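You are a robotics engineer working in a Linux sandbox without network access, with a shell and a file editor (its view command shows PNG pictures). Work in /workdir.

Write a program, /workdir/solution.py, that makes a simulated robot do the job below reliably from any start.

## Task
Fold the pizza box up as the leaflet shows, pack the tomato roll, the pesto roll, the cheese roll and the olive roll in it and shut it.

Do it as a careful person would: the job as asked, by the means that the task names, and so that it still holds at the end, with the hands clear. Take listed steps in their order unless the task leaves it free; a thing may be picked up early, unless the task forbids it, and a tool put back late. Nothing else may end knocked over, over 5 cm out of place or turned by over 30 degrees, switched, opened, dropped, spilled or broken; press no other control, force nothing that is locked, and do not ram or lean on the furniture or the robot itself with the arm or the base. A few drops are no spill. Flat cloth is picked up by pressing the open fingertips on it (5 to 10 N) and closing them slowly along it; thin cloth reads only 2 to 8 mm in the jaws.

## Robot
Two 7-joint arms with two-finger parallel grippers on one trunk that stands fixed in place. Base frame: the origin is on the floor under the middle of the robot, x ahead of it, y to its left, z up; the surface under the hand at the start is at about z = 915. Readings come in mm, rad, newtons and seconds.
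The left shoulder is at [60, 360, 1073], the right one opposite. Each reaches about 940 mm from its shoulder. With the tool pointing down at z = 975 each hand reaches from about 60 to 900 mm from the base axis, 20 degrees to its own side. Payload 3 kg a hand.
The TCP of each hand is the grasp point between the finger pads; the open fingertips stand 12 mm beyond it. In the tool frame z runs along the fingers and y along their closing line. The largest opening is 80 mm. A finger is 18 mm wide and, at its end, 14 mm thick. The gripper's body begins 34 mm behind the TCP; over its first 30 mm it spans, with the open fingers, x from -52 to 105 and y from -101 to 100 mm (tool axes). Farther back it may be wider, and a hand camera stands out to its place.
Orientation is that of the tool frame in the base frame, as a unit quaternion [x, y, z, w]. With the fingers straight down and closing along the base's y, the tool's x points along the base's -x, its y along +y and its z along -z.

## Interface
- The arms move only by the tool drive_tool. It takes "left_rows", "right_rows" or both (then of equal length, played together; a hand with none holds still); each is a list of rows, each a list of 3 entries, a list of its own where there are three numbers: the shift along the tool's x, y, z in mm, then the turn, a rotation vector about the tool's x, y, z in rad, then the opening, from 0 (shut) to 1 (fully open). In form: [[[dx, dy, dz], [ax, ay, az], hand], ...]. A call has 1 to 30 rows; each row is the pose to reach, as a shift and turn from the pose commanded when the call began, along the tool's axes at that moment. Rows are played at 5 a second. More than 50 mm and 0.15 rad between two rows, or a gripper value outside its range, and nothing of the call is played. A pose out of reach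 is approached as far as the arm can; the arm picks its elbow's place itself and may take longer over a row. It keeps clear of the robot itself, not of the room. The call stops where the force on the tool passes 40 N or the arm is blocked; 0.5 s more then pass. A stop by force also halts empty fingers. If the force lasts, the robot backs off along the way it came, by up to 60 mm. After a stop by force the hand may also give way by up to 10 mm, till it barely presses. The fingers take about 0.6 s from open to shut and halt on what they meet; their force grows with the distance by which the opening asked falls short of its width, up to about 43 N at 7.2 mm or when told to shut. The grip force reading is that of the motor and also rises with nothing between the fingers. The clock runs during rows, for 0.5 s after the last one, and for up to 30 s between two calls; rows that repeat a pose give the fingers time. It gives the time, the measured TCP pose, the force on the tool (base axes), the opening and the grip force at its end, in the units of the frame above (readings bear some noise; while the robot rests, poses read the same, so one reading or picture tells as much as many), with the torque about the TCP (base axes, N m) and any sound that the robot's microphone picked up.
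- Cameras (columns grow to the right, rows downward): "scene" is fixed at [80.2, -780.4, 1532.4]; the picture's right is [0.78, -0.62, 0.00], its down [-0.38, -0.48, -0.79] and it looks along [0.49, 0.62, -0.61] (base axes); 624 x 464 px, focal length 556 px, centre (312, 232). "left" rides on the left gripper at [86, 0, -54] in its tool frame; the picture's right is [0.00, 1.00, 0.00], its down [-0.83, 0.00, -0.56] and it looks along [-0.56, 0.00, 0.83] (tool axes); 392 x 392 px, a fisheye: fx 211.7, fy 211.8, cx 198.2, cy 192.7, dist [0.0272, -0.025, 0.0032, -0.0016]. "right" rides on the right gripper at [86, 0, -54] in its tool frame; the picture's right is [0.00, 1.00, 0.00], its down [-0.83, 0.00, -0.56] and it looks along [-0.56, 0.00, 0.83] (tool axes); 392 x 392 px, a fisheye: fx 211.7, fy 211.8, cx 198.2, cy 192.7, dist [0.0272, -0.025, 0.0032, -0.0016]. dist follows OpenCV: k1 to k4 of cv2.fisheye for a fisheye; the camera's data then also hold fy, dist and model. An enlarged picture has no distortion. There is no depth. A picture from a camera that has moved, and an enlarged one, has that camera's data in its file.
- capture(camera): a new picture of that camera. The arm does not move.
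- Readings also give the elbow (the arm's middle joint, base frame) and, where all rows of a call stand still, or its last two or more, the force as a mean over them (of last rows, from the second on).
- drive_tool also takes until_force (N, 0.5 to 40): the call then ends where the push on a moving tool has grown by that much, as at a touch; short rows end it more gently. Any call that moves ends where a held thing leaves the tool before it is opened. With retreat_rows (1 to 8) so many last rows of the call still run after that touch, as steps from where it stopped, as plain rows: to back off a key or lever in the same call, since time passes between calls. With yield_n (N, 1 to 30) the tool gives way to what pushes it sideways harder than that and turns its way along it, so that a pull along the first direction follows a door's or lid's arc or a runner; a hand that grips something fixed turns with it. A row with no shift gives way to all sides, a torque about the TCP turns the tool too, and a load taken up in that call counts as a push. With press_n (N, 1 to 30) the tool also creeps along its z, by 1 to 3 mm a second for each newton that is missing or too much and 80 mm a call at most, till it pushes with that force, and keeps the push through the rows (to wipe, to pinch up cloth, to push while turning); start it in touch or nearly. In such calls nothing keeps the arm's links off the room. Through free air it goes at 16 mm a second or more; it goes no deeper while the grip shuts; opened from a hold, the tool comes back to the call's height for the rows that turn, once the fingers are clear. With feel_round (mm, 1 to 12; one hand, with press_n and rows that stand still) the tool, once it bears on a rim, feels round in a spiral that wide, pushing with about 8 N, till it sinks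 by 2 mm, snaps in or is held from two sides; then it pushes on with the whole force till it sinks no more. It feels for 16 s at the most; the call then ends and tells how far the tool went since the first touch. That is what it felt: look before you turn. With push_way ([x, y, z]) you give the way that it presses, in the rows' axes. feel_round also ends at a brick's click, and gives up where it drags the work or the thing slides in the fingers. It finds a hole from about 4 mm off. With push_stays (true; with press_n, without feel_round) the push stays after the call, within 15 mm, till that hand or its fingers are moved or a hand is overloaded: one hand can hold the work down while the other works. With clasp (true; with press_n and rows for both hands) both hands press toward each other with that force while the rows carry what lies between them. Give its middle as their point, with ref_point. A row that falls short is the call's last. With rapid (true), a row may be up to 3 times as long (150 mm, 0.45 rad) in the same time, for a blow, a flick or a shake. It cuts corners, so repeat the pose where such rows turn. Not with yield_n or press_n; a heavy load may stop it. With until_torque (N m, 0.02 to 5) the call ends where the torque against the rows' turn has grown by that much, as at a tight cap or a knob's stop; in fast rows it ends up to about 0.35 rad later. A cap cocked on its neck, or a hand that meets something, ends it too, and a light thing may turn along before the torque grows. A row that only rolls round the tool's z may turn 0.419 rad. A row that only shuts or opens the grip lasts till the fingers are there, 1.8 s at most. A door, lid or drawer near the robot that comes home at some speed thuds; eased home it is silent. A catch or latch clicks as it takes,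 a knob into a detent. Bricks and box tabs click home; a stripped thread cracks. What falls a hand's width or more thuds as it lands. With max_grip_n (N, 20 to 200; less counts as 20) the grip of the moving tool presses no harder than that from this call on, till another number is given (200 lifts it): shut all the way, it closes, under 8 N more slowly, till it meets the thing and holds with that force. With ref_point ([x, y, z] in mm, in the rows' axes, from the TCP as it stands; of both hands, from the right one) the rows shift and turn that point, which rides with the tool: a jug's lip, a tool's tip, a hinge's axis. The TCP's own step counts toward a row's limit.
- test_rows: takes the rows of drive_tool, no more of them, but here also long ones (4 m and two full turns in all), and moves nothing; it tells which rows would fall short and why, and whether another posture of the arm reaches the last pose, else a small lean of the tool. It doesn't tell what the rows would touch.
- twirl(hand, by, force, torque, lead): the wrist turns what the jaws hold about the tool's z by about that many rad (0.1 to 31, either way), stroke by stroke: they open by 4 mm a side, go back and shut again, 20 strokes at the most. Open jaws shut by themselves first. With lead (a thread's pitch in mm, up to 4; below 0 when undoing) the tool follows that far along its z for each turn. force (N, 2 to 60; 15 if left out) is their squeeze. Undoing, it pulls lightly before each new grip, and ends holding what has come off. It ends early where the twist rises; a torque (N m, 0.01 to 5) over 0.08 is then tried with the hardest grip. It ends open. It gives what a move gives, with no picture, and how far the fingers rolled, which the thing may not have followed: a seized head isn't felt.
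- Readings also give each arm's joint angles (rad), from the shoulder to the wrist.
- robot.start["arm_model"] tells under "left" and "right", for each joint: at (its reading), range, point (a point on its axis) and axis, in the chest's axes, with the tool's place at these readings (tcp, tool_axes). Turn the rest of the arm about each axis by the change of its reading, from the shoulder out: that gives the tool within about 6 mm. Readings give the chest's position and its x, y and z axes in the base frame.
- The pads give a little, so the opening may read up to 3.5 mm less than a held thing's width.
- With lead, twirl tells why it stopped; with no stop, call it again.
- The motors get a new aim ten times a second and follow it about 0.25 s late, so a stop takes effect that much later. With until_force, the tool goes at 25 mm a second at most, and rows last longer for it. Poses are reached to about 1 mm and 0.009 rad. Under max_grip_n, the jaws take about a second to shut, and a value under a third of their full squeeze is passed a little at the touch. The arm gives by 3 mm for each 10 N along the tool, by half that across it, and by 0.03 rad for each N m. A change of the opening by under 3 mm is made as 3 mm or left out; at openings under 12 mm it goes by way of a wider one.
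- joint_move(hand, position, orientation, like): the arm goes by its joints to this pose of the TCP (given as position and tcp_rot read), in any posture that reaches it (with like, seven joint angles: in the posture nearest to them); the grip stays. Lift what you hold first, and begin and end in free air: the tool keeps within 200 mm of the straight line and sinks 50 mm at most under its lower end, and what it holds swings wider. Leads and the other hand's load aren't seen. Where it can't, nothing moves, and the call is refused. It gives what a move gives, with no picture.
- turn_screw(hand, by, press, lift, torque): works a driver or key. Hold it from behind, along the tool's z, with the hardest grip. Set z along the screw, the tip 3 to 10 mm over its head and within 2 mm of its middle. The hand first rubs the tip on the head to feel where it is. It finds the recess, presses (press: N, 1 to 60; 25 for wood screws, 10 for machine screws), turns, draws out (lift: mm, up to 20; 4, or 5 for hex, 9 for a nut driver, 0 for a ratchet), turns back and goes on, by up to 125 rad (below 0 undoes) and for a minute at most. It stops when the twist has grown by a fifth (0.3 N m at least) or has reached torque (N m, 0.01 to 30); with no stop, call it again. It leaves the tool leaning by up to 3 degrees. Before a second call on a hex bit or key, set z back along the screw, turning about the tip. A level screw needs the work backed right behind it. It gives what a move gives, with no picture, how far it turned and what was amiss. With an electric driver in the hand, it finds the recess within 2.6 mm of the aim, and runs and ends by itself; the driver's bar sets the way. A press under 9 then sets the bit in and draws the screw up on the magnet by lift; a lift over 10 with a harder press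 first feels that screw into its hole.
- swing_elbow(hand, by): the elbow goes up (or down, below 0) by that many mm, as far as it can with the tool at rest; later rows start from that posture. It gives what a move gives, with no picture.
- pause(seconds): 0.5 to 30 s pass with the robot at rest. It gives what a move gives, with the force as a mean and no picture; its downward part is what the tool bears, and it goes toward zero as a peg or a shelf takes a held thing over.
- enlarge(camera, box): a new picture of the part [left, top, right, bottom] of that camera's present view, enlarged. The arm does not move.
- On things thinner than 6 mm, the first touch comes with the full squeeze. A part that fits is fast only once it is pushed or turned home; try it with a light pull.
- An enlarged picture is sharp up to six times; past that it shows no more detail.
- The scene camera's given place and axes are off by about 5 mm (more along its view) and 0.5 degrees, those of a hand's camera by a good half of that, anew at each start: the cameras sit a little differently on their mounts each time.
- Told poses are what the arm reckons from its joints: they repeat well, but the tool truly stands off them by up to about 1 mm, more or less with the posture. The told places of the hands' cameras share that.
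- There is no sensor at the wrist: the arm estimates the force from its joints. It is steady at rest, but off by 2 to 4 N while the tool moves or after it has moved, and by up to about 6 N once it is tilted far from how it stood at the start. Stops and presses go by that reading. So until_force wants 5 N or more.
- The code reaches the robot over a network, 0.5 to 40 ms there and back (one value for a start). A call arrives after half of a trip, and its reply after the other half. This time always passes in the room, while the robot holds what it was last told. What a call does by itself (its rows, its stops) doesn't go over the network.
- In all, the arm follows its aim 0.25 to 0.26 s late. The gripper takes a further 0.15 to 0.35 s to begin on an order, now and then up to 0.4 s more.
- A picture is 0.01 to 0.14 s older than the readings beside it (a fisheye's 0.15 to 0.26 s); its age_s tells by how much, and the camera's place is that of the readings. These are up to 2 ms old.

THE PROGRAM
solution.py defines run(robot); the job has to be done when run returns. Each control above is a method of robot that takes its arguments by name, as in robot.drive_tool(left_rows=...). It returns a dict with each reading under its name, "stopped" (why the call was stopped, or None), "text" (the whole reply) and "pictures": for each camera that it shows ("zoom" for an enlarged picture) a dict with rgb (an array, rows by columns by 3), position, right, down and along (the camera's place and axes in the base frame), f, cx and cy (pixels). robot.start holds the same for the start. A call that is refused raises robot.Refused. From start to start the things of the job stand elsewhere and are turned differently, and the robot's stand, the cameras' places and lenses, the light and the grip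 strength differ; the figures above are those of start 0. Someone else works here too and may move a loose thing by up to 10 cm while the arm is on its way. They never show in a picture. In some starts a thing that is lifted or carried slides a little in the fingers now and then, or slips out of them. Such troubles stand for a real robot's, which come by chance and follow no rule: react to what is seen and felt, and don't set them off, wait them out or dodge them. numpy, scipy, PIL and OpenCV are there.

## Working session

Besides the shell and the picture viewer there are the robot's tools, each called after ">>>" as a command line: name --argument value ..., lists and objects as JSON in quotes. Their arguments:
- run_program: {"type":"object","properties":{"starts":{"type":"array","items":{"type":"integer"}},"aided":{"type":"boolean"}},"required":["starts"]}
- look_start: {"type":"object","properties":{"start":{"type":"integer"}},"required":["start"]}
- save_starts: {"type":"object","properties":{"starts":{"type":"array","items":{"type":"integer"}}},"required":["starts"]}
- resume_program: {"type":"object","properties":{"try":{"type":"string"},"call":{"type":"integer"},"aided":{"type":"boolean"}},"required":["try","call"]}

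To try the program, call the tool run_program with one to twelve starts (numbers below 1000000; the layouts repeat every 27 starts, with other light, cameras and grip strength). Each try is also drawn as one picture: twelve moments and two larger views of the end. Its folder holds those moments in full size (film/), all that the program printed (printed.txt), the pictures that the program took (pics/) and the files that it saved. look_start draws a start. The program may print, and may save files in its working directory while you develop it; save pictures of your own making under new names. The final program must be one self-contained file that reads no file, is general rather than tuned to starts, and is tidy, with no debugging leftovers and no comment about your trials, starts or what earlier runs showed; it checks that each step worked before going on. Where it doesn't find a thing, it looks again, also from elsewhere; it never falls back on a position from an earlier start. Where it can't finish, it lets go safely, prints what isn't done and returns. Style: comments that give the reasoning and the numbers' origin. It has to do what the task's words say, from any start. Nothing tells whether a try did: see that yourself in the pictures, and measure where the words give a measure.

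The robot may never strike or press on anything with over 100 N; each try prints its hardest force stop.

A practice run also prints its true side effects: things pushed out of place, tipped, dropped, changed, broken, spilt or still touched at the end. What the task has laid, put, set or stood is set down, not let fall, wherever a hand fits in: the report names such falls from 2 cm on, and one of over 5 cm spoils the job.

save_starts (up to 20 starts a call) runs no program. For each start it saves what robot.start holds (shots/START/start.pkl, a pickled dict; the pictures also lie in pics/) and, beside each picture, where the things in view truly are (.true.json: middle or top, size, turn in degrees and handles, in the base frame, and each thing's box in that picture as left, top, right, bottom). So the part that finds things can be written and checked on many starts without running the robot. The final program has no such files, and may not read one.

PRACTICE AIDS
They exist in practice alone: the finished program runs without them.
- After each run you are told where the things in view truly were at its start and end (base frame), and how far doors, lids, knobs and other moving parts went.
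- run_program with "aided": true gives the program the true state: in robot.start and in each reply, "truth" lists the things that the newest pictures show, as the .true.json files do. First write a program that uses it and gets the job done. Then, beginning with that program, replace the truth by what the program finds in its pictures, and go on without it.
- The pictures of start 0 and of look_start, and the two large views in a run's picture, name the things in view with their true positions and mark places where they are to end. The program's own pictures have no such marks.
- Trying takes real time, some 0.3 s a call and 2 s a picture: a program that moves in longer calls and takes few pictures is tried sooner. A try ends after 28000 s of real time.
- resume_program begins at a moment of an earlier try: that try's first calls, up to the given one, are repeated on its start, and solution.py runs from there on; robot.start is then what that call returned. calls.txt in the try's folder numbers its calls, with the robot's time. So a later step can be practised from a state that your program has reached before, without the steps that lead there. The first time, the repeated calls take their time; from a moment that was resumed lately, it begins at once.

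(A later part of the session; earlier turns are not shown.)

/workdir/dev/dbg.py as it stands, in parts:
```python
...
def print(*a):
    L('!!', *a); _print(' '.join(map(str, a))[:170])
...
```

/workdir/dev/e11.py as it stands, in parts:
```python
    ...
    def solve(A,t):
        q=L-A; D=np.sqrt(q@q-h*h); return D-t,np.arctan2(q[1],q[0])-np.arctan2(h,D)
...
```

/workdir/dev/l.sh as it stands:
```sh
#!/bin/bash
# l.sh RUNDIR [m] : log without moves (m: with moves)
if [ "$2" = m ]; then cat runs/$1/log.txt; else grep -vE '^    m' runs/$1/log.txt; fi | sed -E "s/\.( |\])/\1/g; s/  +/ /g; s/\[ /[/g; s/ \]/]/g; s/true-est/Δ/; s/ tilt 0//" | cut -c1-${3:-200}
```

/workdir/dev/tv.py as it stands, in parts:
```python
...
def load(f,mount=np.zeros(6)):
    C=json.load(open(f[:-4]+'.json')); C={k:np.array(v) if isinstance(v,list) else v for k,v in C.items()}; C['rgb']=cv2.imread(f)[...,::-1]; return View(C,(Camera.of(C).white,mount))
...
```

View /workdir/pics/s.png

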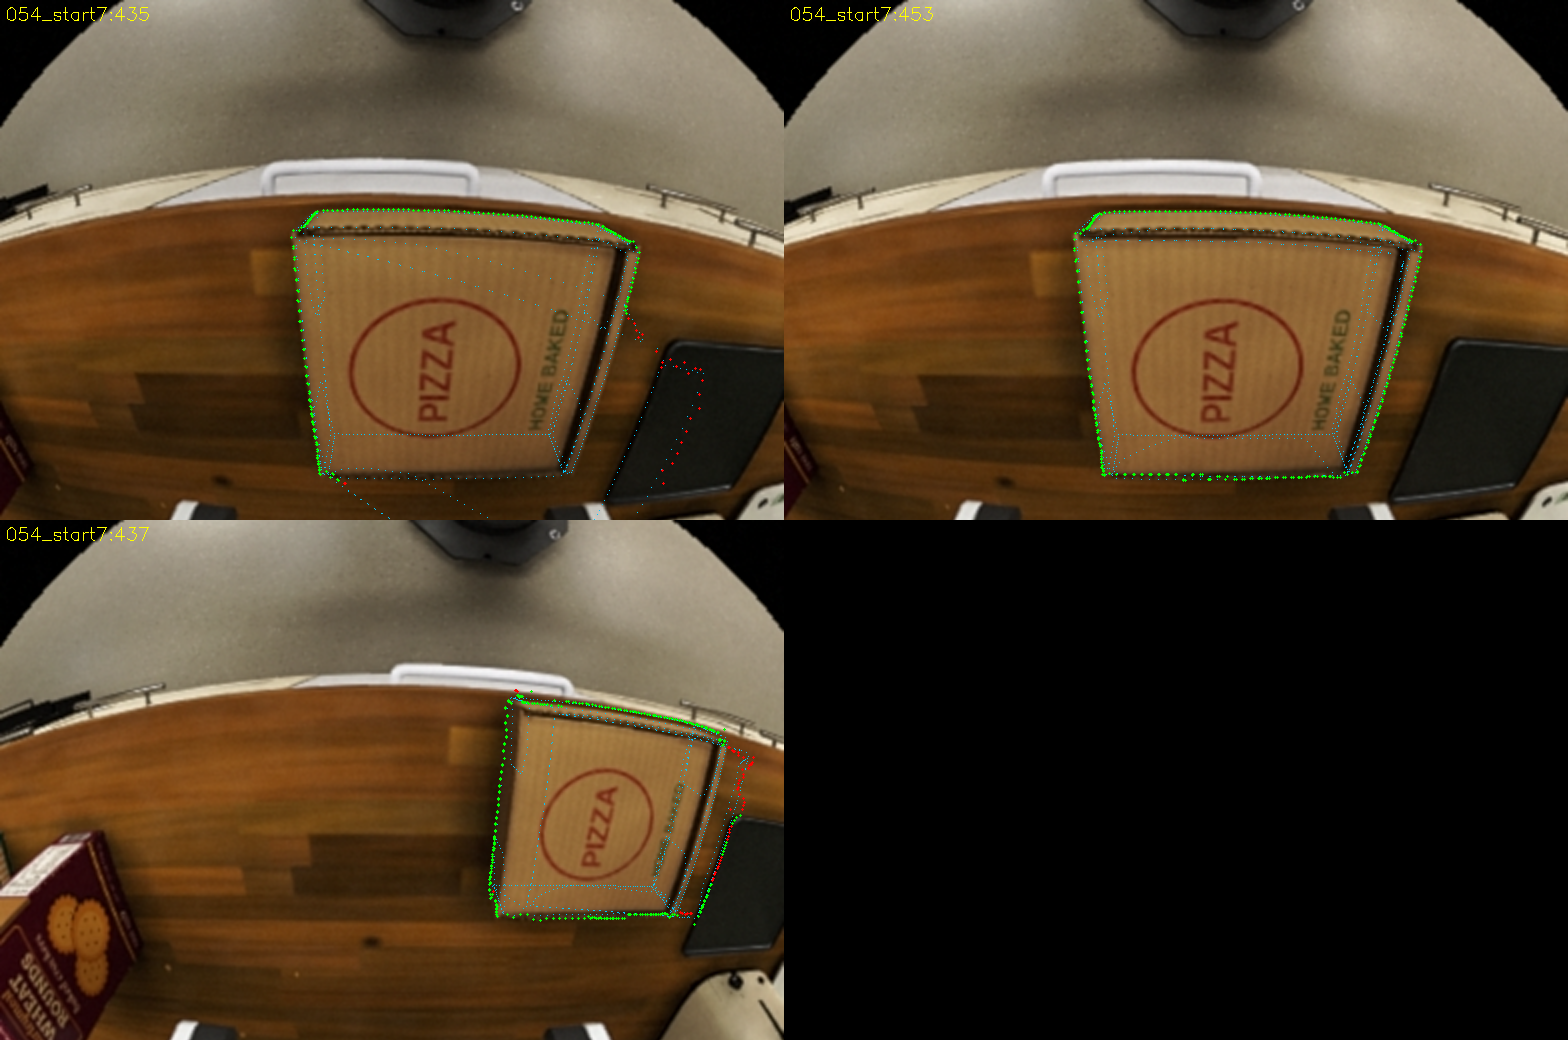

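```bash
cd /workdir; cat /tmp/c.py; cat dev/tv.py; ls runs/05[2-4]*/v*.pkl | wc -l; ls runs/05[2-4]*/v*.pkl | cut -d/ -f2 | uniq -c; nproc
```

```text
exec(open('/tmp/a.py').read().split('def edge_gauge')[0])
import os,re
def flute(view,frame,angles,name,cands):
    g=np.log(view.rgb[...,1]+10); sc=[]; seen=[]
    s,t=name[1:]
    P=np.array([[s*132.5,t*v,MID] for v in np.arange(94,122,1.)])
    for a in cands:
        axes,shift=folded({**angles,name:a})[name]
        px=view.project(frame.to_room(P@axes.T+shift)); l=cv2.remap(g,px[None].astype('f4'),None,cv2.INTER_LINEAR)[0]
        sc.append(np.median(np.abs(l[6:]+l[:-6]-2*l[3:-3]))); seen.append(view.shows(px).mean())
    return np.array(sc),np.mean(seen)
c=span(-8,104,2)
for run in sorted(glob.glob('runs/054*')):
  run=run[5:]; log=open(f'runs/{run}/log.txt').read()
  for n,k in re.findall(r'#(\d+) fit ok .*? (ear[-+][-+]):',log)+[(str(int(n)),'') for n in re.findall(r'#(\d+) fit ok .*? side-:[78]\d',log)]:
    v,fr,an,d=pk(run,int(n)); o=[]
    an={k_:(70 if k_[0]=='ear' and not 50<a<100 else a) for k_,a in an.items()}
    for name in [('ear',1 if k[3]=='+' else -1,1 if k[4]=='+' else -1)] if k else [('ear',-1,1),('ear',-1,-1)]:
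        sc,seen=flute(v,fr,an,name,c); b=sc.argmax()
        o.append(f"{name[1:]} true {d['T'].get(tn(name),{}).get('now')} got {c[b]:.0f} peak {sc[b]:.2f} ratio {sc[b]/sc[abs(c-c[b])>14].max():.1f} seen {seen:.1f}")
    print(run[-1],n,*o)
import sys,glob,json,time,pickle
exec(open('src/a_model.py').read()+open('src/b_vision.py').read()+open('src/c_things.py').read())
np.set_printoptions(precision=2,suppress=True,linewidth=200)
def load(f,mount=np.zeros(6)):
    C=json.load(open(f[:-4]+'.json')); C={k:np.array(v) if isinstance(v,list) else v for k,v in C.items()}; C['rgb']=cv2.imread(f)[...,::-1]; return View(C,(Camera.of(C).white,mount))
def draw(v,fit,k=2):
    im=cv2.resize(v.rgb[...,::-1].astype('u1'),None,fx=k,fy=k,interpolation=cv2.INTER_CUBIC); v=View(v.lens,(v.white,fit.mount)); c=Contour(v,fit.frame,fit.angles,3); P,_,N=rim_points(fit.angles)
    for p in v.project(fit.frame.to_room(P)): cv2.circle(im,tuple(((p+.5)*k-.5).round().astype(int).tolist()),0,(255,200,0),-1)
    for p,ok in zip(c.edge,c.clear): cv2.circle(im,tuple(((p+.5)*k-.5).round().astype(int).tolist()),1,(0,255,0) if ok else (0,0,255),-1)
    return im[:260*k]
def truth(n):
    return [t for c in('scene','left','right') for t in json.load(open(f'shots/{n}/pics/000_{c}.true.json'))['things'] if t['name']=='pizza box'][0]
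def pk(run,n):
    d=pickle.load(open(f'runs/{run}/v{n}.pkl','rb')); return View(d['lens'],(d['white'],d['mount'])),Frame(*d['frame']),d['angles'],d
203
     13 052_start1
     21 052_start6
     30 052_start7
      4 052_start8
     26 054_start1
     22 054_start6
     53 054_start7
     34 054_start8
2
```

```bash
cd /workdir; bash dev/l.sh 054_start1 m 190 | awk '/== roll the front/{f=1} f' | head -48; bash dev/l.sh 054_start7 m 150 | awk '/== roll the front/{f=1} /== square the near/{f=0} f' | tail -n +9
```

```text
== roll the front wall over call 133 t 249
 m134 slide:1077 t250 R [91.6 61.1 28.3] e [0.2 0 0.2] F [-0.7 1.6 2.2] w 2.6 g 31.1 
 m135 look:832 t251 L [0.2 -144.1 164.2] e [-0.3 -0.4 0.2] F [-0.7 0.2 -1.5] w 80.1 g 0.2 
 #136 fit ok [677.9 -195.5 180.1] share 0.78 doubt 0.3 Δ u 0.9 v -0.5 yaw -0.1 tilt 1 | front=23 inner=1 Fbe=68 Ffe=72 Nbe=68 Nfe=69 Nside=78 top=1
 at [677.9 -195.5 180.1] depth 91.0
 m137 roll_over:1182 t254 L [29.3 -239.7 34.4] e [-0.7 -0.4 -0.7] F [-1.7 0 -0.1] w 49.9 g 0.1 
 m138 roll_over:1183 t256 L [29.6 -160.6 90.4] e [-0.4 0.6 1.4] F [-0 -1.9 1.9] w 49.7 g 0.1 
 m139 set_near_side:1133 t257 R [88.7 61.3 28.8] e [0.7 1.4 0] F [-0.2 1.7 1.8] w 2.6 g 31.1 
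 m140 roll_over:1185 t259 L [29.6 -133.2 93.8] e [-0.4 -0.2 0.8] F [-0.8 -3 2.1] w 49.9 g 0.0 
 m141 roll_over:1186 t262 L [29.2 -81.1 57.2] e [-0.8 -1.5 1.3] F [0.6 -3.4 3.2] w 49.4 g 0.1 
 m142 roll_over:1195 t263 L [29.4 -76 53.9] e [-0.6 0.2 1.6] F [-0.1 -1.6 2.4] w 44.2 g 0.1 
 m143 roll_over:1195 t264 L [29.5 -75.2 50] e [-0.5 0.2 2.6] F [-0.6 -1.8 3.5] w 43.9 g 0.0 
 m144 roll_over:1195 t266 L [29.8 -73.7 45] e [-0.2 1.2 2.5] F [0.4 0.2 3] w 40.0 g 0.5 
 m145 roll_over:1195 t267 L [29.6 -74 42.2] e [-0.4 0.8 4.4] F [0.5 -1.4 6.6] w 38.2 g 3.8 
 m146 roll_over:1195 t268 L [29.9 -74.3 39.9] e [-0.1 1.1 7.2] F [3.1 -2.7 11.5] w 37.7 g 1.7 
 m147 roll_over:1195 t268 L [29.5 -75.8 31] e [-0.5 0.6 3.4] F [-0.4 -1.2 5.7] w 35.1 g 1.3 
 m148 roll_over:1195 t270 L [29.9 -77.2 25.8] e [-0.1 0.6 3] F [-0.2 -0.7 6.1] w 32.2 g 4.3 
 m149 roll_over:1195 t271 L [28.9 -78.9 22] e [-1.1 0.6 3.7] F [0.1 0.5 0.5] w 26.5 g 3.9 STOP stopped in row 2 (left hand): the held thing left the tool; the commanded pose is now the measu
 m150 roll_over:1195 t272 L [29.8 -82.1 21.6] e [-0.2 0.4 2.7] F [-0.3 -0.2 1.1] w 21.3 g 5.3 STOP stopped in row 2 (left hand): the held thing left the tool; the commanded pose is now the m
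 m151 roll_over:1195 t274 L [30.3 -83.1 21.7] e [0.3 0.9 2.2] F [0.3 0.5 2.5] w 20.8 g 10.2 
 m152 roll_over:1195 t275 L [29.9 -84.1 22] e [-0.1 1.4 1.9] F [-0.6 -0.6 5] w 19.5 g 18.6 
 m153 roll_over:1195 t276 L [29.9 -85.3 23.1] e [-0.1 1.7 2.4] F [-0.6 1.6 4.2] w 17.7 g 26.9 
 m154 roll_over:1195 t277 L [29.9 -85.9 23.3] e [-0.1 2.6 2] F [-0.6 3.6 3.2] w 17.7 g 26.2 
 m155 grasp:974 t278 L [29.7 -85.8 22.6] e [-0.3 2.7 5.3] F [0.3 3.5 7.6] w 17.4 g 25.6 
 m156 grasp:978 t281 L [29.8 -84.8 24.6] e [-0.2 3.7 7.3] F [0.6 3.8 1.7] w 28.1 g 0.7 
 m157 grasp:974 t282 L [29 -85.4 25] e [-1 3.1 7.7] F [0.5 -0.6 3.4] w 14.0 g 31.2 
 m158 grasp:978 t284 L [30.3 -84.8 23.8] e [0.3 3.7 6.5] F [0.7 3 0.5] w 24.4 g 0.8 
!! roll the front wall over: the left hand has shut to 14.0 mm on 3 layers of card
 m159 withdraw:1523 t285 L [30.1 -85.2 23.6] e [0.1 3.3 6.3] F [0.4 0.8 1.4] w 40.6 g 0.0 
 m160 withdraw:1523 t286 L [29.9 -88.5 66.7] e [-0.1 -0 -0.6] F [-0.9 -1.7 -0.9] w 40.3 g 0.1 
 M161 withdraw:1523 t289 L [30.4 -88.8 216.1] e [0.4 -0.3 -53.9] F [0.6 -0.1 0.1] w 40.3 g 0.3 ['left hand out of reach, approached as far as the arm can: row 7 (row 7: the arm is stretched;
 m163 let_go:988 t293 R [88.3 60.8 28.3] e [0.2 0.2 -0] F [-1.1 1.8 1.9] w 33.8 g 0.3 
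 m164 let_go:989 t294 R [88.1 86.6 82.6] e [-0.3 0.5 -0] F [-1 0.2 1.3] w 33.8 g 0.0 
 m165 withdraw:1523 t296 R [88.3 86.6 82.6] e [-0.2 0.5 -0] F [-1.1 0.2 1.7] w 49.7 g 0.1 
 m166 withdraw:1523 t297 R [89 107.3 127.3] e [0.2 -0 -0.6] F [-0.9 0.7 0.9] w 49.7 g 0.1 
 m167 withdraw:1523 t299 R [87.9 107.5 269.7] e [-0.9 0.2 -0.3] F [-1.3 0.1 1.6] w 49.7 g 0.1 
 M169 look:832 t306 L [3.1 -150.3 168] e [2.6 -6.6 4] F [-0.5 0.9 -0.8] w 80.1 g 0.1 ['left hand out of reach, approached as far as the arm can: row 9 (row 9: the arm would meet the other ar
 m170 withdraw:1523 t308 R [174.6 -29.8 302.2] e [-0 -0.1 0.1] F [-1 0.4 0.7] w 65.8 g 0.1 
 M171 withdraw:1523 t309 R [174.7 -29.6 304.3] e [0.3 -0.1 -47.8] F [-1.3 0.9 0.4] w 65.8 g 0.0 ['right hand out of reach, approached as far as the arm can: row 1 (row 1: the arm would meet 
 M172 withdraw:1523 t309 R [174.7 -29.6 304.1] e [0.3 -0.1 -48] F [-1.3 0.9 0.3] w 65.8 g 0.0 ['right hand out of reach, approached as far as the arm can: row 1 (row 1: the arm would meet th
 m174 withdraw:1523 t311 L [3 -150.5 168.2] e [0 0 0] F [-0.6 0.8 -0.9] w 80.1 g 0.1 
 m175 withdraw:1523 t312 L [3.4 -151.5 218] e [0.4 -0.8 -0.2] F [0 0 1.4] w 80.1 g 0.0 
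 M176 withdraw:1523 t314 L [3.7 -150.8 253.6] e [0.7 -0.1 -16.4] F [1 0.7 -0.7] w 80.1 g 0.0 ['left hand out of reach, approached as far as the arm can: row 3 (row 3: the arm is stretched; s
!! Gave up, as the left hand can't reach its pose Not done: roll the front wall over; seat the tabs; square the near back ear; square the far back ear; raise the back wall; fold in the far w
 end t 316.7 front=48 inner=42 Fbe=68 Ffe=76 Nbe=68 Nfe=83 Nside=58 top=50
 m140 roll_over:1185 t273 L [30.5 -133.6 92.9] e [0.5 -0.6 -0.1] F [-0.1 -2.8 2.3] w 49.8 g 0.1 
 m141 roll_over:1186 t276 L [29.4 -80.6 57.1] e [-0.6 -1.1 1.2] F [0.6 -6.1 4] w 49.4 g 0.0 
 m142 roll_over:1195 t278 L [30 -76.8 53.7] e [-0 -0.6 1.4] F [0.2 -3.4 4.4] w 44.1 g 0.0 
 m143 roll_over:1195 t279 L [29.9 -76.1 49.6] e [-0.1 -0.7 2.2] F [0.1 -3.8 5.6] w 44.1 g 0.1 
 m144 roll_over:1195 t280 L [29.9 -74.5 44.3] e [-0.1 0.5 1.8] F [0.3 -2.6 5] w 39.9 g 0.1 
 m145 roll_over:1195 t281 L [30 -73.6 40.3] e [-0 1.2 2.5] F [-0.1 -0.5 5.3] w 36.9 g 0.1 
 m146 roll_over:1195 t282 L [30.2 -74.5 35] e [0.2 0.9 2.3] F [-0.6 -0.4 6.7] w 36.9 g 0.1 
 m147 roll_over:1195 t283 L [30.6 -75.4 30.1] e [0.6 1 2.5] F [-0.4 0.8 5.5] w 33.9 g 0.5 
 m148 roll_over:1195 t284 L [30.6 -76.1 24.7] e [0.6 1.6 1.9] F [0.3 0.5 4.1] w 31.2 g 1.1 
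 m149 roll_over:1195 t285 L [30.9 -78.4 20.3] e [0.9 1.2 2] F [1.2 1 3.7] w 28.5 g 0.6 
 m150 roll_over:1195 t287 L [30.2 -82 20.5] e [0.2 0.5 1.6] F [-0.2 -3.1 1.8] w 18.1 g 22.5 STOP stopped in row 2 (left hand): the held thing left the
 m151 roll_over:1195 t288 L [30.4 -83.2 19.7] e [0.4 0.8 0.2] F [0.6 0.5 1.8] w 20.2 g 9.5 
 m152 roll_over:1195 t290 L [31.1 -84.1 20.4] e [1.1 1.4 0.3] F [1.3 2.1 2.7] w 18.7 g 17.1 
 m153 roll_over:1195 t291 L [31 -84.8 21.3] e [1 2.2 0.6] F [1 2.5 1.9] w 16.4 g 20.6 
 m154 roll_over:1195 t293 L [30.8 -87.8 21.7] e [0.8 0.7 0.4] F [0.5 1.9 2.3] w 9.0 g 36.8 
 m155 grasp:974 t294 L [30.8 -87.7 21.7] e [0.8 0.8 4.4] F [2.8 -0.6 10.4] w 9.0 g 36.7 
 m156 roll_over:1197 t296 L [30.9 -87.6 22] e [0.9 0.9 4.7] F [0.5 -0.2 0] w 32.0 g 0.0 
 m157 roll_over:1198 t297 L [31.2 -87 79.5] e [1.2 1.5 -0.5] F [-0.1 -0.6 -0.2] w 32.0 g 0.0 
 m158 look:832 t299 L [-23.6 -124.7 163.7] e [0.9 2.3 -0.3] F [-0.1 -1.4 -0.3] w 79.8 g 0.1 
 #159 fit ok [625.8 -85.9 180.2] share 0.73 doubt 0.5 front:90/89.6 Δ u 1.8 v 1.1 yaw -0.2 | front=90 inner=102 Fbe=70 Ffe=90 Nbe=72 Nfe=90 Nside=89 t
== seat the tabs call 159 t 299
 m160 seat_tabs:1205 t302 L [0.2 -87.6 74.3] e [0.2 -1.6 -0.7] F [-0.6 -1.2 0.2] w 0.0 g 28.6 
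 m161 seat_tabs:1206 t303 L [-0 -88 57.5] e [-0 -2 -0.5] F [-0.6 -0.3 0.2] w 0.0 g 28.4 
 M162 seat_tabs:1207 t304 L [-0.3 -87.6 52.5] e [-0.3 -1.6 8.5] F [-1.2 -2.8 1.2] w 0.0 g 28.5 STOP stopped in row 3 (left hand): the force on the too
 m163 seat_tabs:1208 t305 L [0.5 -85.7 74.1] e [0.5 0.3 -0.9] F [-0.4 0.4 -0.6] w 0.0 g 29.3 
 m164 look:832 t307 L [-24.2 -127.4 163.2] e [0.2 -0.4 -0.8] F [0.5 -1.3 0] w 79.8 g 0.0 
 #165 fit ok [625.2 -86.4 179.9] share 0.82 doubt 0.6 front:89/89.5 Δ u 0.2 v 0.6 yaw 0.1 | front=90 inner=98 Fbe=70 Ffe=90 Nbe=72 Nfe=90 Nside=89 top
```

```bash
cd /workdir; bash dev/l.sh 054_start6 m 230 | tail -22; tail -14 runs/054_start6/calls.txt | tr '\n' ';'; ls runs/054_start6/film
```

```text
 m97 fold_ear:1123 t195 R [118.8 126.3 11.8] e [0.5 0.3 -0.2] F [-0.1 -0.2 -0.3] w 0.0 g 20.8 
 m99 fold_ear:1124 t203 R [50.5 79 19.4] e [-0.3 -0 0.4] F [-0.2 0.7 -1.3] w 0.0 g 20.9 
 m100 fold_ear:1126 t205 R [66.2 118.4 98.1] e [-0.5 -0 0.4] F [-0.1 -0.1 -1.3] w 0.0 g 20.7 
 m101 look:832 t208 R [-5.7 169.6 159.2] e [0.3 -0.4 0.2] F [-0.1 -0 -0.5] w 80.1 g 0.1 
 #102 fit ok [527.4 -218.8 179.6] share 0.83 doubt 0.5 ear++:16/73.1 Δ u 2.4 v 0.2 yaw 0.4 tilt 2 | Fbe=71 Ffe=71 Nbe=73 Nside=78
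!! fold in the near back ear: the look shows it undone
 m103 fold_ear:1123 t210 R [118.3 125.7 12.1] e [-0 -0.3 0.1] F [0.3 0.5 -0.9] w 0.0 g 20.7 
 m105 fold_ear:1124 t217 R [50.5 79.4 18.7] e [-0.3 0.4 -0.3] F [0.1 1.5 -1.5] w 0.0 g 20.9 
 m106 fold_ear:1126 t220 R [66.6 118.9 97.9] e [-0.1 0.5 0.2] F [0.1 0.7 -1.2] w 0.0 g 20.5 
 m107 look:832 t222 R [-5.4 169.5 159.5] e [0.6 -0.5 0.5] F [-0.1 -0.1 -0.8] w 80.1 g 0.0 
 #108 fit ok [527.9 -219 179.5] share 0.78 doubt 0.5 ear++:24/73.1 Δ u 2.9 v 0.0 yaw 0.5 tilt 2 | Fbe=71 Ffe=71 Nbe=73 Nside=78
!! fold in the near back ear: the look shows it undone
 m109 withdraw:1523 t224 R [-5.1 169.4 159.5] e [0.5 -0.4 0.5] F [-0.3 -0.2 -0.7] w 80.1 g 0.2 
 m110 withdraw:1523 t225 R [-5.6 169.2 209.6] e [0 -0.6 0.6] F [0.1 0.4 -2] w 80.1 g 0.0 
 m111 withdraw:1523 t227 R [4.8 169.6 256.8] e [10.4 -0.2 -13.2] F [0.3 0 -0.8] w 80.1 g 0.1 STOP stopped in row 3 (right hand): the arm was blocked (hand on something outside); the commanded pose is now the 
 m113 let_go:988 t230 L [93.8 -65.5 28.1] e [-0.1 -0.1 0.1] F [-0.8 1.4 -0.6] w 56.6 g 0.0 
 m114 let_go:989 t231 L [104.6 -80.1 84.5] e [0.2 0.4 -0.6] F [0.1 1.6 -0.3] w 56.6 g 0.0 
 m115 withdraw:1523 t232 L [104 -81 85.6] e [-0.4 -0.6 0.5] F [-0.1 1.6 -0.8] w 72.5 g 0.0 
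 m116 withdraw:1523 t233 L [113.1 -92.8 132.7] e [0 0.2 -0.1] F [-0.5 -0.3 -2.4] w 72.5 g 0.1 
 m117 withdraw:1523 t235 L [113 -93.2 269.9] e [-0 -0.2 -0.1] F [-0.2 -0 -3.2] w 72.5 g 0.1 
!! Gave up, as it has failed 4 times Not done: fold in the near back ear; fold in the near front ear; start the front wall; roll the front wall over; seat the tabs; square the near back ear; square the far back ear; raise the back
 end t 239.1 Fbe=71 Fwing=13 Fside=76 Nbe=73 Nside=51
106 219.8 s drive_tool;107 222.3 s drive_tool;108 222.3 s capture;109 223.9 s drive_tool;110 224.8 s drive_tool;111 227.0 s drive_tool;112 228.0 s joint_move;113 229.9 s drive_tool;114 230.8 s drive_tool;115 232.3 s drive_tool;116 233.3 s drive_tool;117 235.0 s drive_tool;118 239.1 s joint_move;119 239.1 s capture;00_0s.png
01_19s.png
02_32s.png
03_49s.png
04_69s.png
05_90s.png
06_103s.png
07_128s.png
08_154s.png
09_187s.png
10_216s.png
11_239s.png
```

```bash
cd /workdir; python3 -c "
import cv2,numpy as np
a=[cv2.imread(f'runs/054_start6/film/{n}.png') for n in ('00_0s','10_216s','11_239s')]
print([x.shape for x in a]); cv2.imwrite('pics/s.png',np.hstack([cv2.resize(x,(520,387)) for x in a]))"; grep -h -i cabinet shots/6/pics/*.true.json | head -3; python3 -c "
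import json
for c in ('scene','left','right'):
  for t in json.load(open(f'/workdir/shots/6/pics/000_{c}.true.json'))['things']:
    if 'pizza' not in t['name'] and 'roll' not in t['name']: print(c[0],t['name'],t.get('centre'),t.get('size'))
" | sort -u -k2 | cut -c1-120
```

```text
[(400, 640, 3), (400, 640, 3), (400, 640, 3)]
s kitchen scale [660.0, 285.0, 924.0] [170.0, 220.0, 18.0]
s kitchen scale tare button [576.0, 227.0, 934.0] None
s toaster [717.0, 90.0, 1010.0] [170.0, 270.0, 190.0]
s toaster cancel button [580.0, 120.0, 953.0] None
s toaster lever [686.0, 90.0, 1041.0] None
```

View /workdir/pics/s.png

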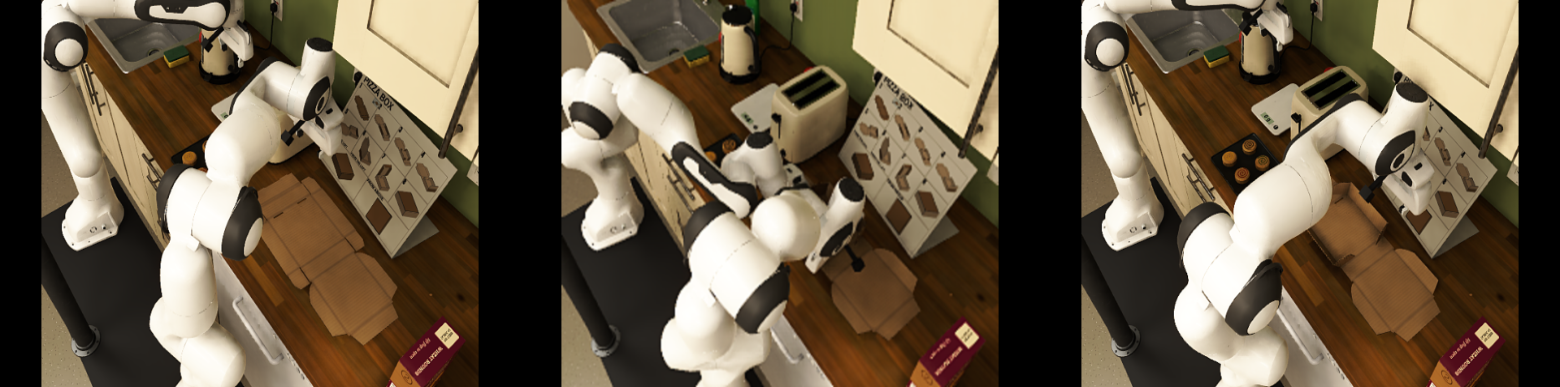

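```bash
cd /workdir; python3 -c "
import cv2,numpy as np,json
ims=[]
for n in (6,3):
  ims.append(cv2.imread(f'shots/{n}/pics/000_scene.png')[:260,330:])
  C=json.load(open(f'shots/{n}/pics/000_scene.json')); print({k:C[k] for k in ('position','f')})
  print([ (t['name'],t['centre']) for t in json.load(open(f'shots/{n}/pics/000_scene.true.json'))['things'] if 'toaster'==t['name'] or 'cabinet' in t['name']])
  import pickle; s=pickle.load(open(f'shots/{n}/start.pkl','rb')); print(s['right_position'],s['left_position'])
cv2.imwrite('pics/s.png',cv2.resize(np.hstack(ims),None,fx=2,fy=2))"; grep -l -i cabinet shots/*/pics/*.true.json runs/05*/pics/*.true.json 2>/dev/null | head; python3 - <<'E'
import pickle,glob
seen={}
for f in glob.glob('/workdir/runs/054_start6/v*.pkl'):
    for n,t in pickle.load(open(f,'rb'))['T'].items():
        if 'pizza' not in n and 'roll' not in n: seen[n]=(t.get('centre'),t.get('size'))
for k,v in seen.items(): print(k,v)
E
```

```text
{'position': [-104.0, -812.5, 2057.0], 'f': 637.4}
[('toaster', [717.0, 90.0, 1010.0])]
[590.0, -147.7, 1149.7] [583.0, 244.7, 1191.5]
{'position': [202.2, -697.6, 1823.2], 'f': 608.0}
[]
[487.7, -232.1, 1229.4] [474.0, 217.3, 1198.3]
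toaster lever ([686.0, 90.0, 1041.0], None)
kitchen scale tare button ([576.0, 227.0, 934.0], None)
toaster cancel button ([580.0, 120.0, 953.0], None)
cracker box flap ([458.0, -710.0, 1125.0], None)
cracker box ([458.0, -715.0, 1020.0], [150.0, 64.0, 211.0])
kitchen scale ([660.0, 285.0, 924.0], [170.0, 220.0, 18.0])
small baking tin ([410.0, 172.0, 920.0], [190.0, 190.0, 10.0])
```

View /workdir/pics/s.png

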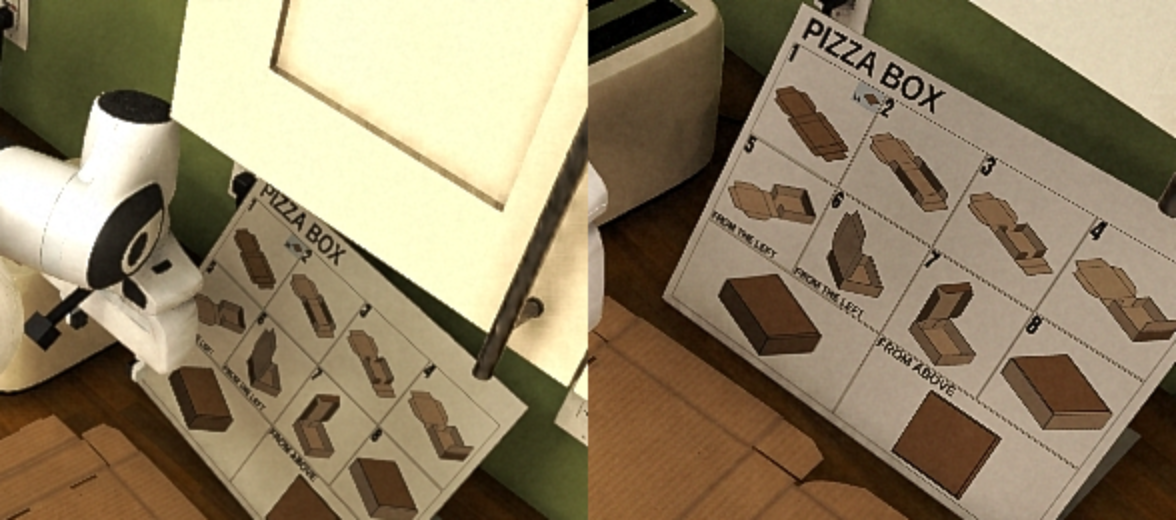

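```bash
cd /workdir; python3 - <<'E'
import json,numpy as np
def R(n,x,y):
    C=json.load(open(f'shots/{n}/pics/000_scene.json')); d=np.array(C['right'])*(x-C['cx'])/C['f']+np.array(C['down'])*(y-C['cy'])/C['f']+C['along']
    return np.array(C['position'])-[{6:285,3:385}[n],0,915],d
def tri(a,b):
    t=np.linalg.solve(np.c_[a[1][::2],-b[1][::2]],(b[0]-a[0])[::2]); return (a[0]+t[0]*a[1]).round(),(b[0]+t[1]*b[1]).round()
for p in((416,59),(570,165)):
  for q in((520,0),(624,67)): print(tri(R(6,*p),R(3,*q)))
print('handle',tri(R(6,572,187),R(3,619.5,102)))
import pickle
for n in range(14):
    s=pickle.load(open(f'shots/{n}/start.pkl','rb')); xe={0:435,4:435,6:285,3:385,11:385,10:485,5:535,7:535,9:535,12:535}.get(n,585)
    print(n,[ (np.array(s[h+'_position'])-[xe,0,927]).round().astype(int).tolist() for h in('right','left')],end='; ')
E
cat dev/dry2.py; grep -n "def \|^class " dev/fake.py
```

```text
(array([ 141., -336.,  661.]), array([ 141., -489.,  661.]))
(array([ 135., -341.,  666.]), array([ 135., -576.,  666.]))
(array([ 129., -585.,  670.]), array([ 129., -497.,  670.]))
(array([ 123., -588.,  675.]), array([ 123., -580.,  675.]))
handle (array([ 104., -608.,  670.]), array([ 104., -595.,  670.]))
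0 [[72, -290, 242], [157, 275, 330]]; 1 [[-82, -166, 252], [-22, 244, 241]]; 2 [[-26, -142, 292], [12, 322, 319]]; 3 [[103, -232, 302], [89, 217, 271]]; 4 [[40, -98, 311], [184, 287, 307]]; 5 [[11, -197, 322], [-12, 310, 261]]; 6 [[305, -148, 223], [298, 245, 264]]; 7 [[-18, -142, 265], [-18, 234, 331]]; 8 [[-45, -348, 266], [-10, 104, 249]]; 9 [[-55, -311, 296], [78, 218, 222]]; 10 [[144, -240, 295], [14, 280, 275]]; 11 [[188, -168, 276], [98, 339, 284]]; 12 [[40, -285, 286], [10, 220, 320]]; 13 [[58, -261, 294], [-7, 253, 226]]; # dry2.py [all] START[,dy] ... : kinematic dry run of the real program (vision stubbed)
import sys,os,json,traceback; sys.path.insert(0,'/workdir/dev'); from fake import *
XE={0:435,1:585,2:585,3:385,4:435,5:535,6:285,7:535,8:585,9:535,10:485,11:385,12:535,13:585}
src=''.join(open(f'/workdir/src/{f}.py').read().rstrip('\n')+'\n\n\n' for f in('a_model','b_vision','c_things','d_arms','e_poses','f_job'))
every='all' in sys.argv; LIM=float(os.environ.get('G',20))
for a in [a for a in sys.argv[1:] if a!='all']:
    n=int(a.split(',')[0]); dy=int(a.split(',')[1]) if ',' in a else 0; T={}
    for c in('scene','left','right'):
        for t in json.load(open(f'/workdir/shots/{n}/pics/000_{c}.true.json'))['things']: T[t['name']]=t
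    b=T['pizza box']; B=(b['centre'][0],b['centre'][1]+dy,b['yaw']); rolls=np.array([T[k+' roll']['centre'][:2] for k in('tomato','pesto','cheese','olive')])+[0,dy]; xe=XE[n]
    G={}; exec(src,G); f=Fake(n,B,xe); J=G['Job']; Fr=G['Frame']; tinedge=rolls[:,1].min()-60; print('start',a,B,xe)
    def survey(s): s.box=Fr(*B); s.counter=Fr(xe,B[1],180); [s.locate('right',*v) for v in[(70,30,280,-10),(0,170,280,80),(90,130,280,0)]]
    J.survey=survey
    def fit(s,*a,**k): s.unsure=[]; return True
    J.fit=fit; G['View']=lambda *a: None; G['gauge_ear']=lambda *a: 88
    J.calibrate=lambda s,h,vs: [s.locate(h,*v) for v in vs]
    G['free_run']=lambda v,c,st,w: c.from_room([xe,tinedge if w<0 else tinedge-640,915])[1]
    def bte(s):
        s.locate(*G['OVER_BLANK'])
        if abs(s.overhang()-10)>1: s.drag_blank(30,0); s.box=Fr(xe+76.5,B[1],180); s.locate(*G['OVER_BLANK'])
    J.bring_to_edge=bte
    def grasp(s,h,p,t): s.move(**{h:[p.opened(0)]},hold=3); s.arms.clicks+=2
    J.grasp=grasp; G['Arms'].squeeze=lambda s,h: 3; G['Arms'].reach=lambda s,*a,**k: True
    R=[np.r_[p,915] for p in rolls]
    G['find_rolls']=lambda v,fr,ar,reach: [G['Roll'](fr.from_room(p)[:2],np.array(h)) for p,h in zip(R,G['FILLINGS'].values()) if np.abs(fr.from_room(p)[:2]-ar).max()<reach]
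    cr=J.carry_roll
    def carry(s,h,src_,tg):
        cr(s,h,src_,tg); i=np.argmin([np.linalg.norm(s.box.from_room(p)[:2]-src_.tip[:2]) for p in R]); R[i]=s.box.to_room(tg.tip*[1,1,0])
        st=[round(G['stretch'](h,s.box,p)) for p in(src_,tg)]
        if h=='right' or max(st)>700: print('   roll',i,h,tg.tip[:2],st)
    J.carry_roll=carry
    dt=f.drive_tool
    def dt2(**k):
        r=dt(**k); g,err,lim,low=f.res; st=[x for x in traceback.extract_stack() if x.name not in('move','look','locate','dt2','rest','stands')][-1]
        ss={h:G['stretch'](h,Fr(0,0,0),job.arms.pose(h,Fr(0,0,0))) for h in('left','right')}
        if every or g[0]<LIM or max(err.values())>1 or min(low.values())<5 or min(ss.values())<222: print('  ',cur[:22],st.name,f.rep,f'stretch {min(ss.values()):.0f}' if min(ss.values())<222 else '',where(f,job.box) if os.environ.get('W') else '')
        return r
    f.drive_tool=dt2; sl=J.slide; moves=[]
    def sl2(s,*a,**k):
        b=s.box; sl(s,*a,**k)
        if b is not s.box: moves.append(f'{cur.split()[-2][:4]}{cur.split()[-1][:4]}:{s.box.x-xe:.0f},{s.box.y:.0f}')
    J.slide=sl2; job=J(f)
    for cur,act,chk in job.steps():
        act(); job.level=None
        assert not chk or chk(),cur
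    print('   t',round(f.t),*moves)
11:def Tm(a,d,al,q):
14:class Arm:
15:    def __init__(s,h,j):
19:    def fk(s,q):
23:    def ik(s,p,R):
42:    def spheres(s):
48:class Refused(Exception): pass
49:class Fake:
51:    def __init__(s,start=0,box=None,xe=435,say=True):
54:    def reply(s):
59:    def capture(s,**k): return s.reply()
61:    def gap(s):
64:    def drive_tool(s,left_rows=None,right_rows=None,**k):
77:def where(f,fr):
```

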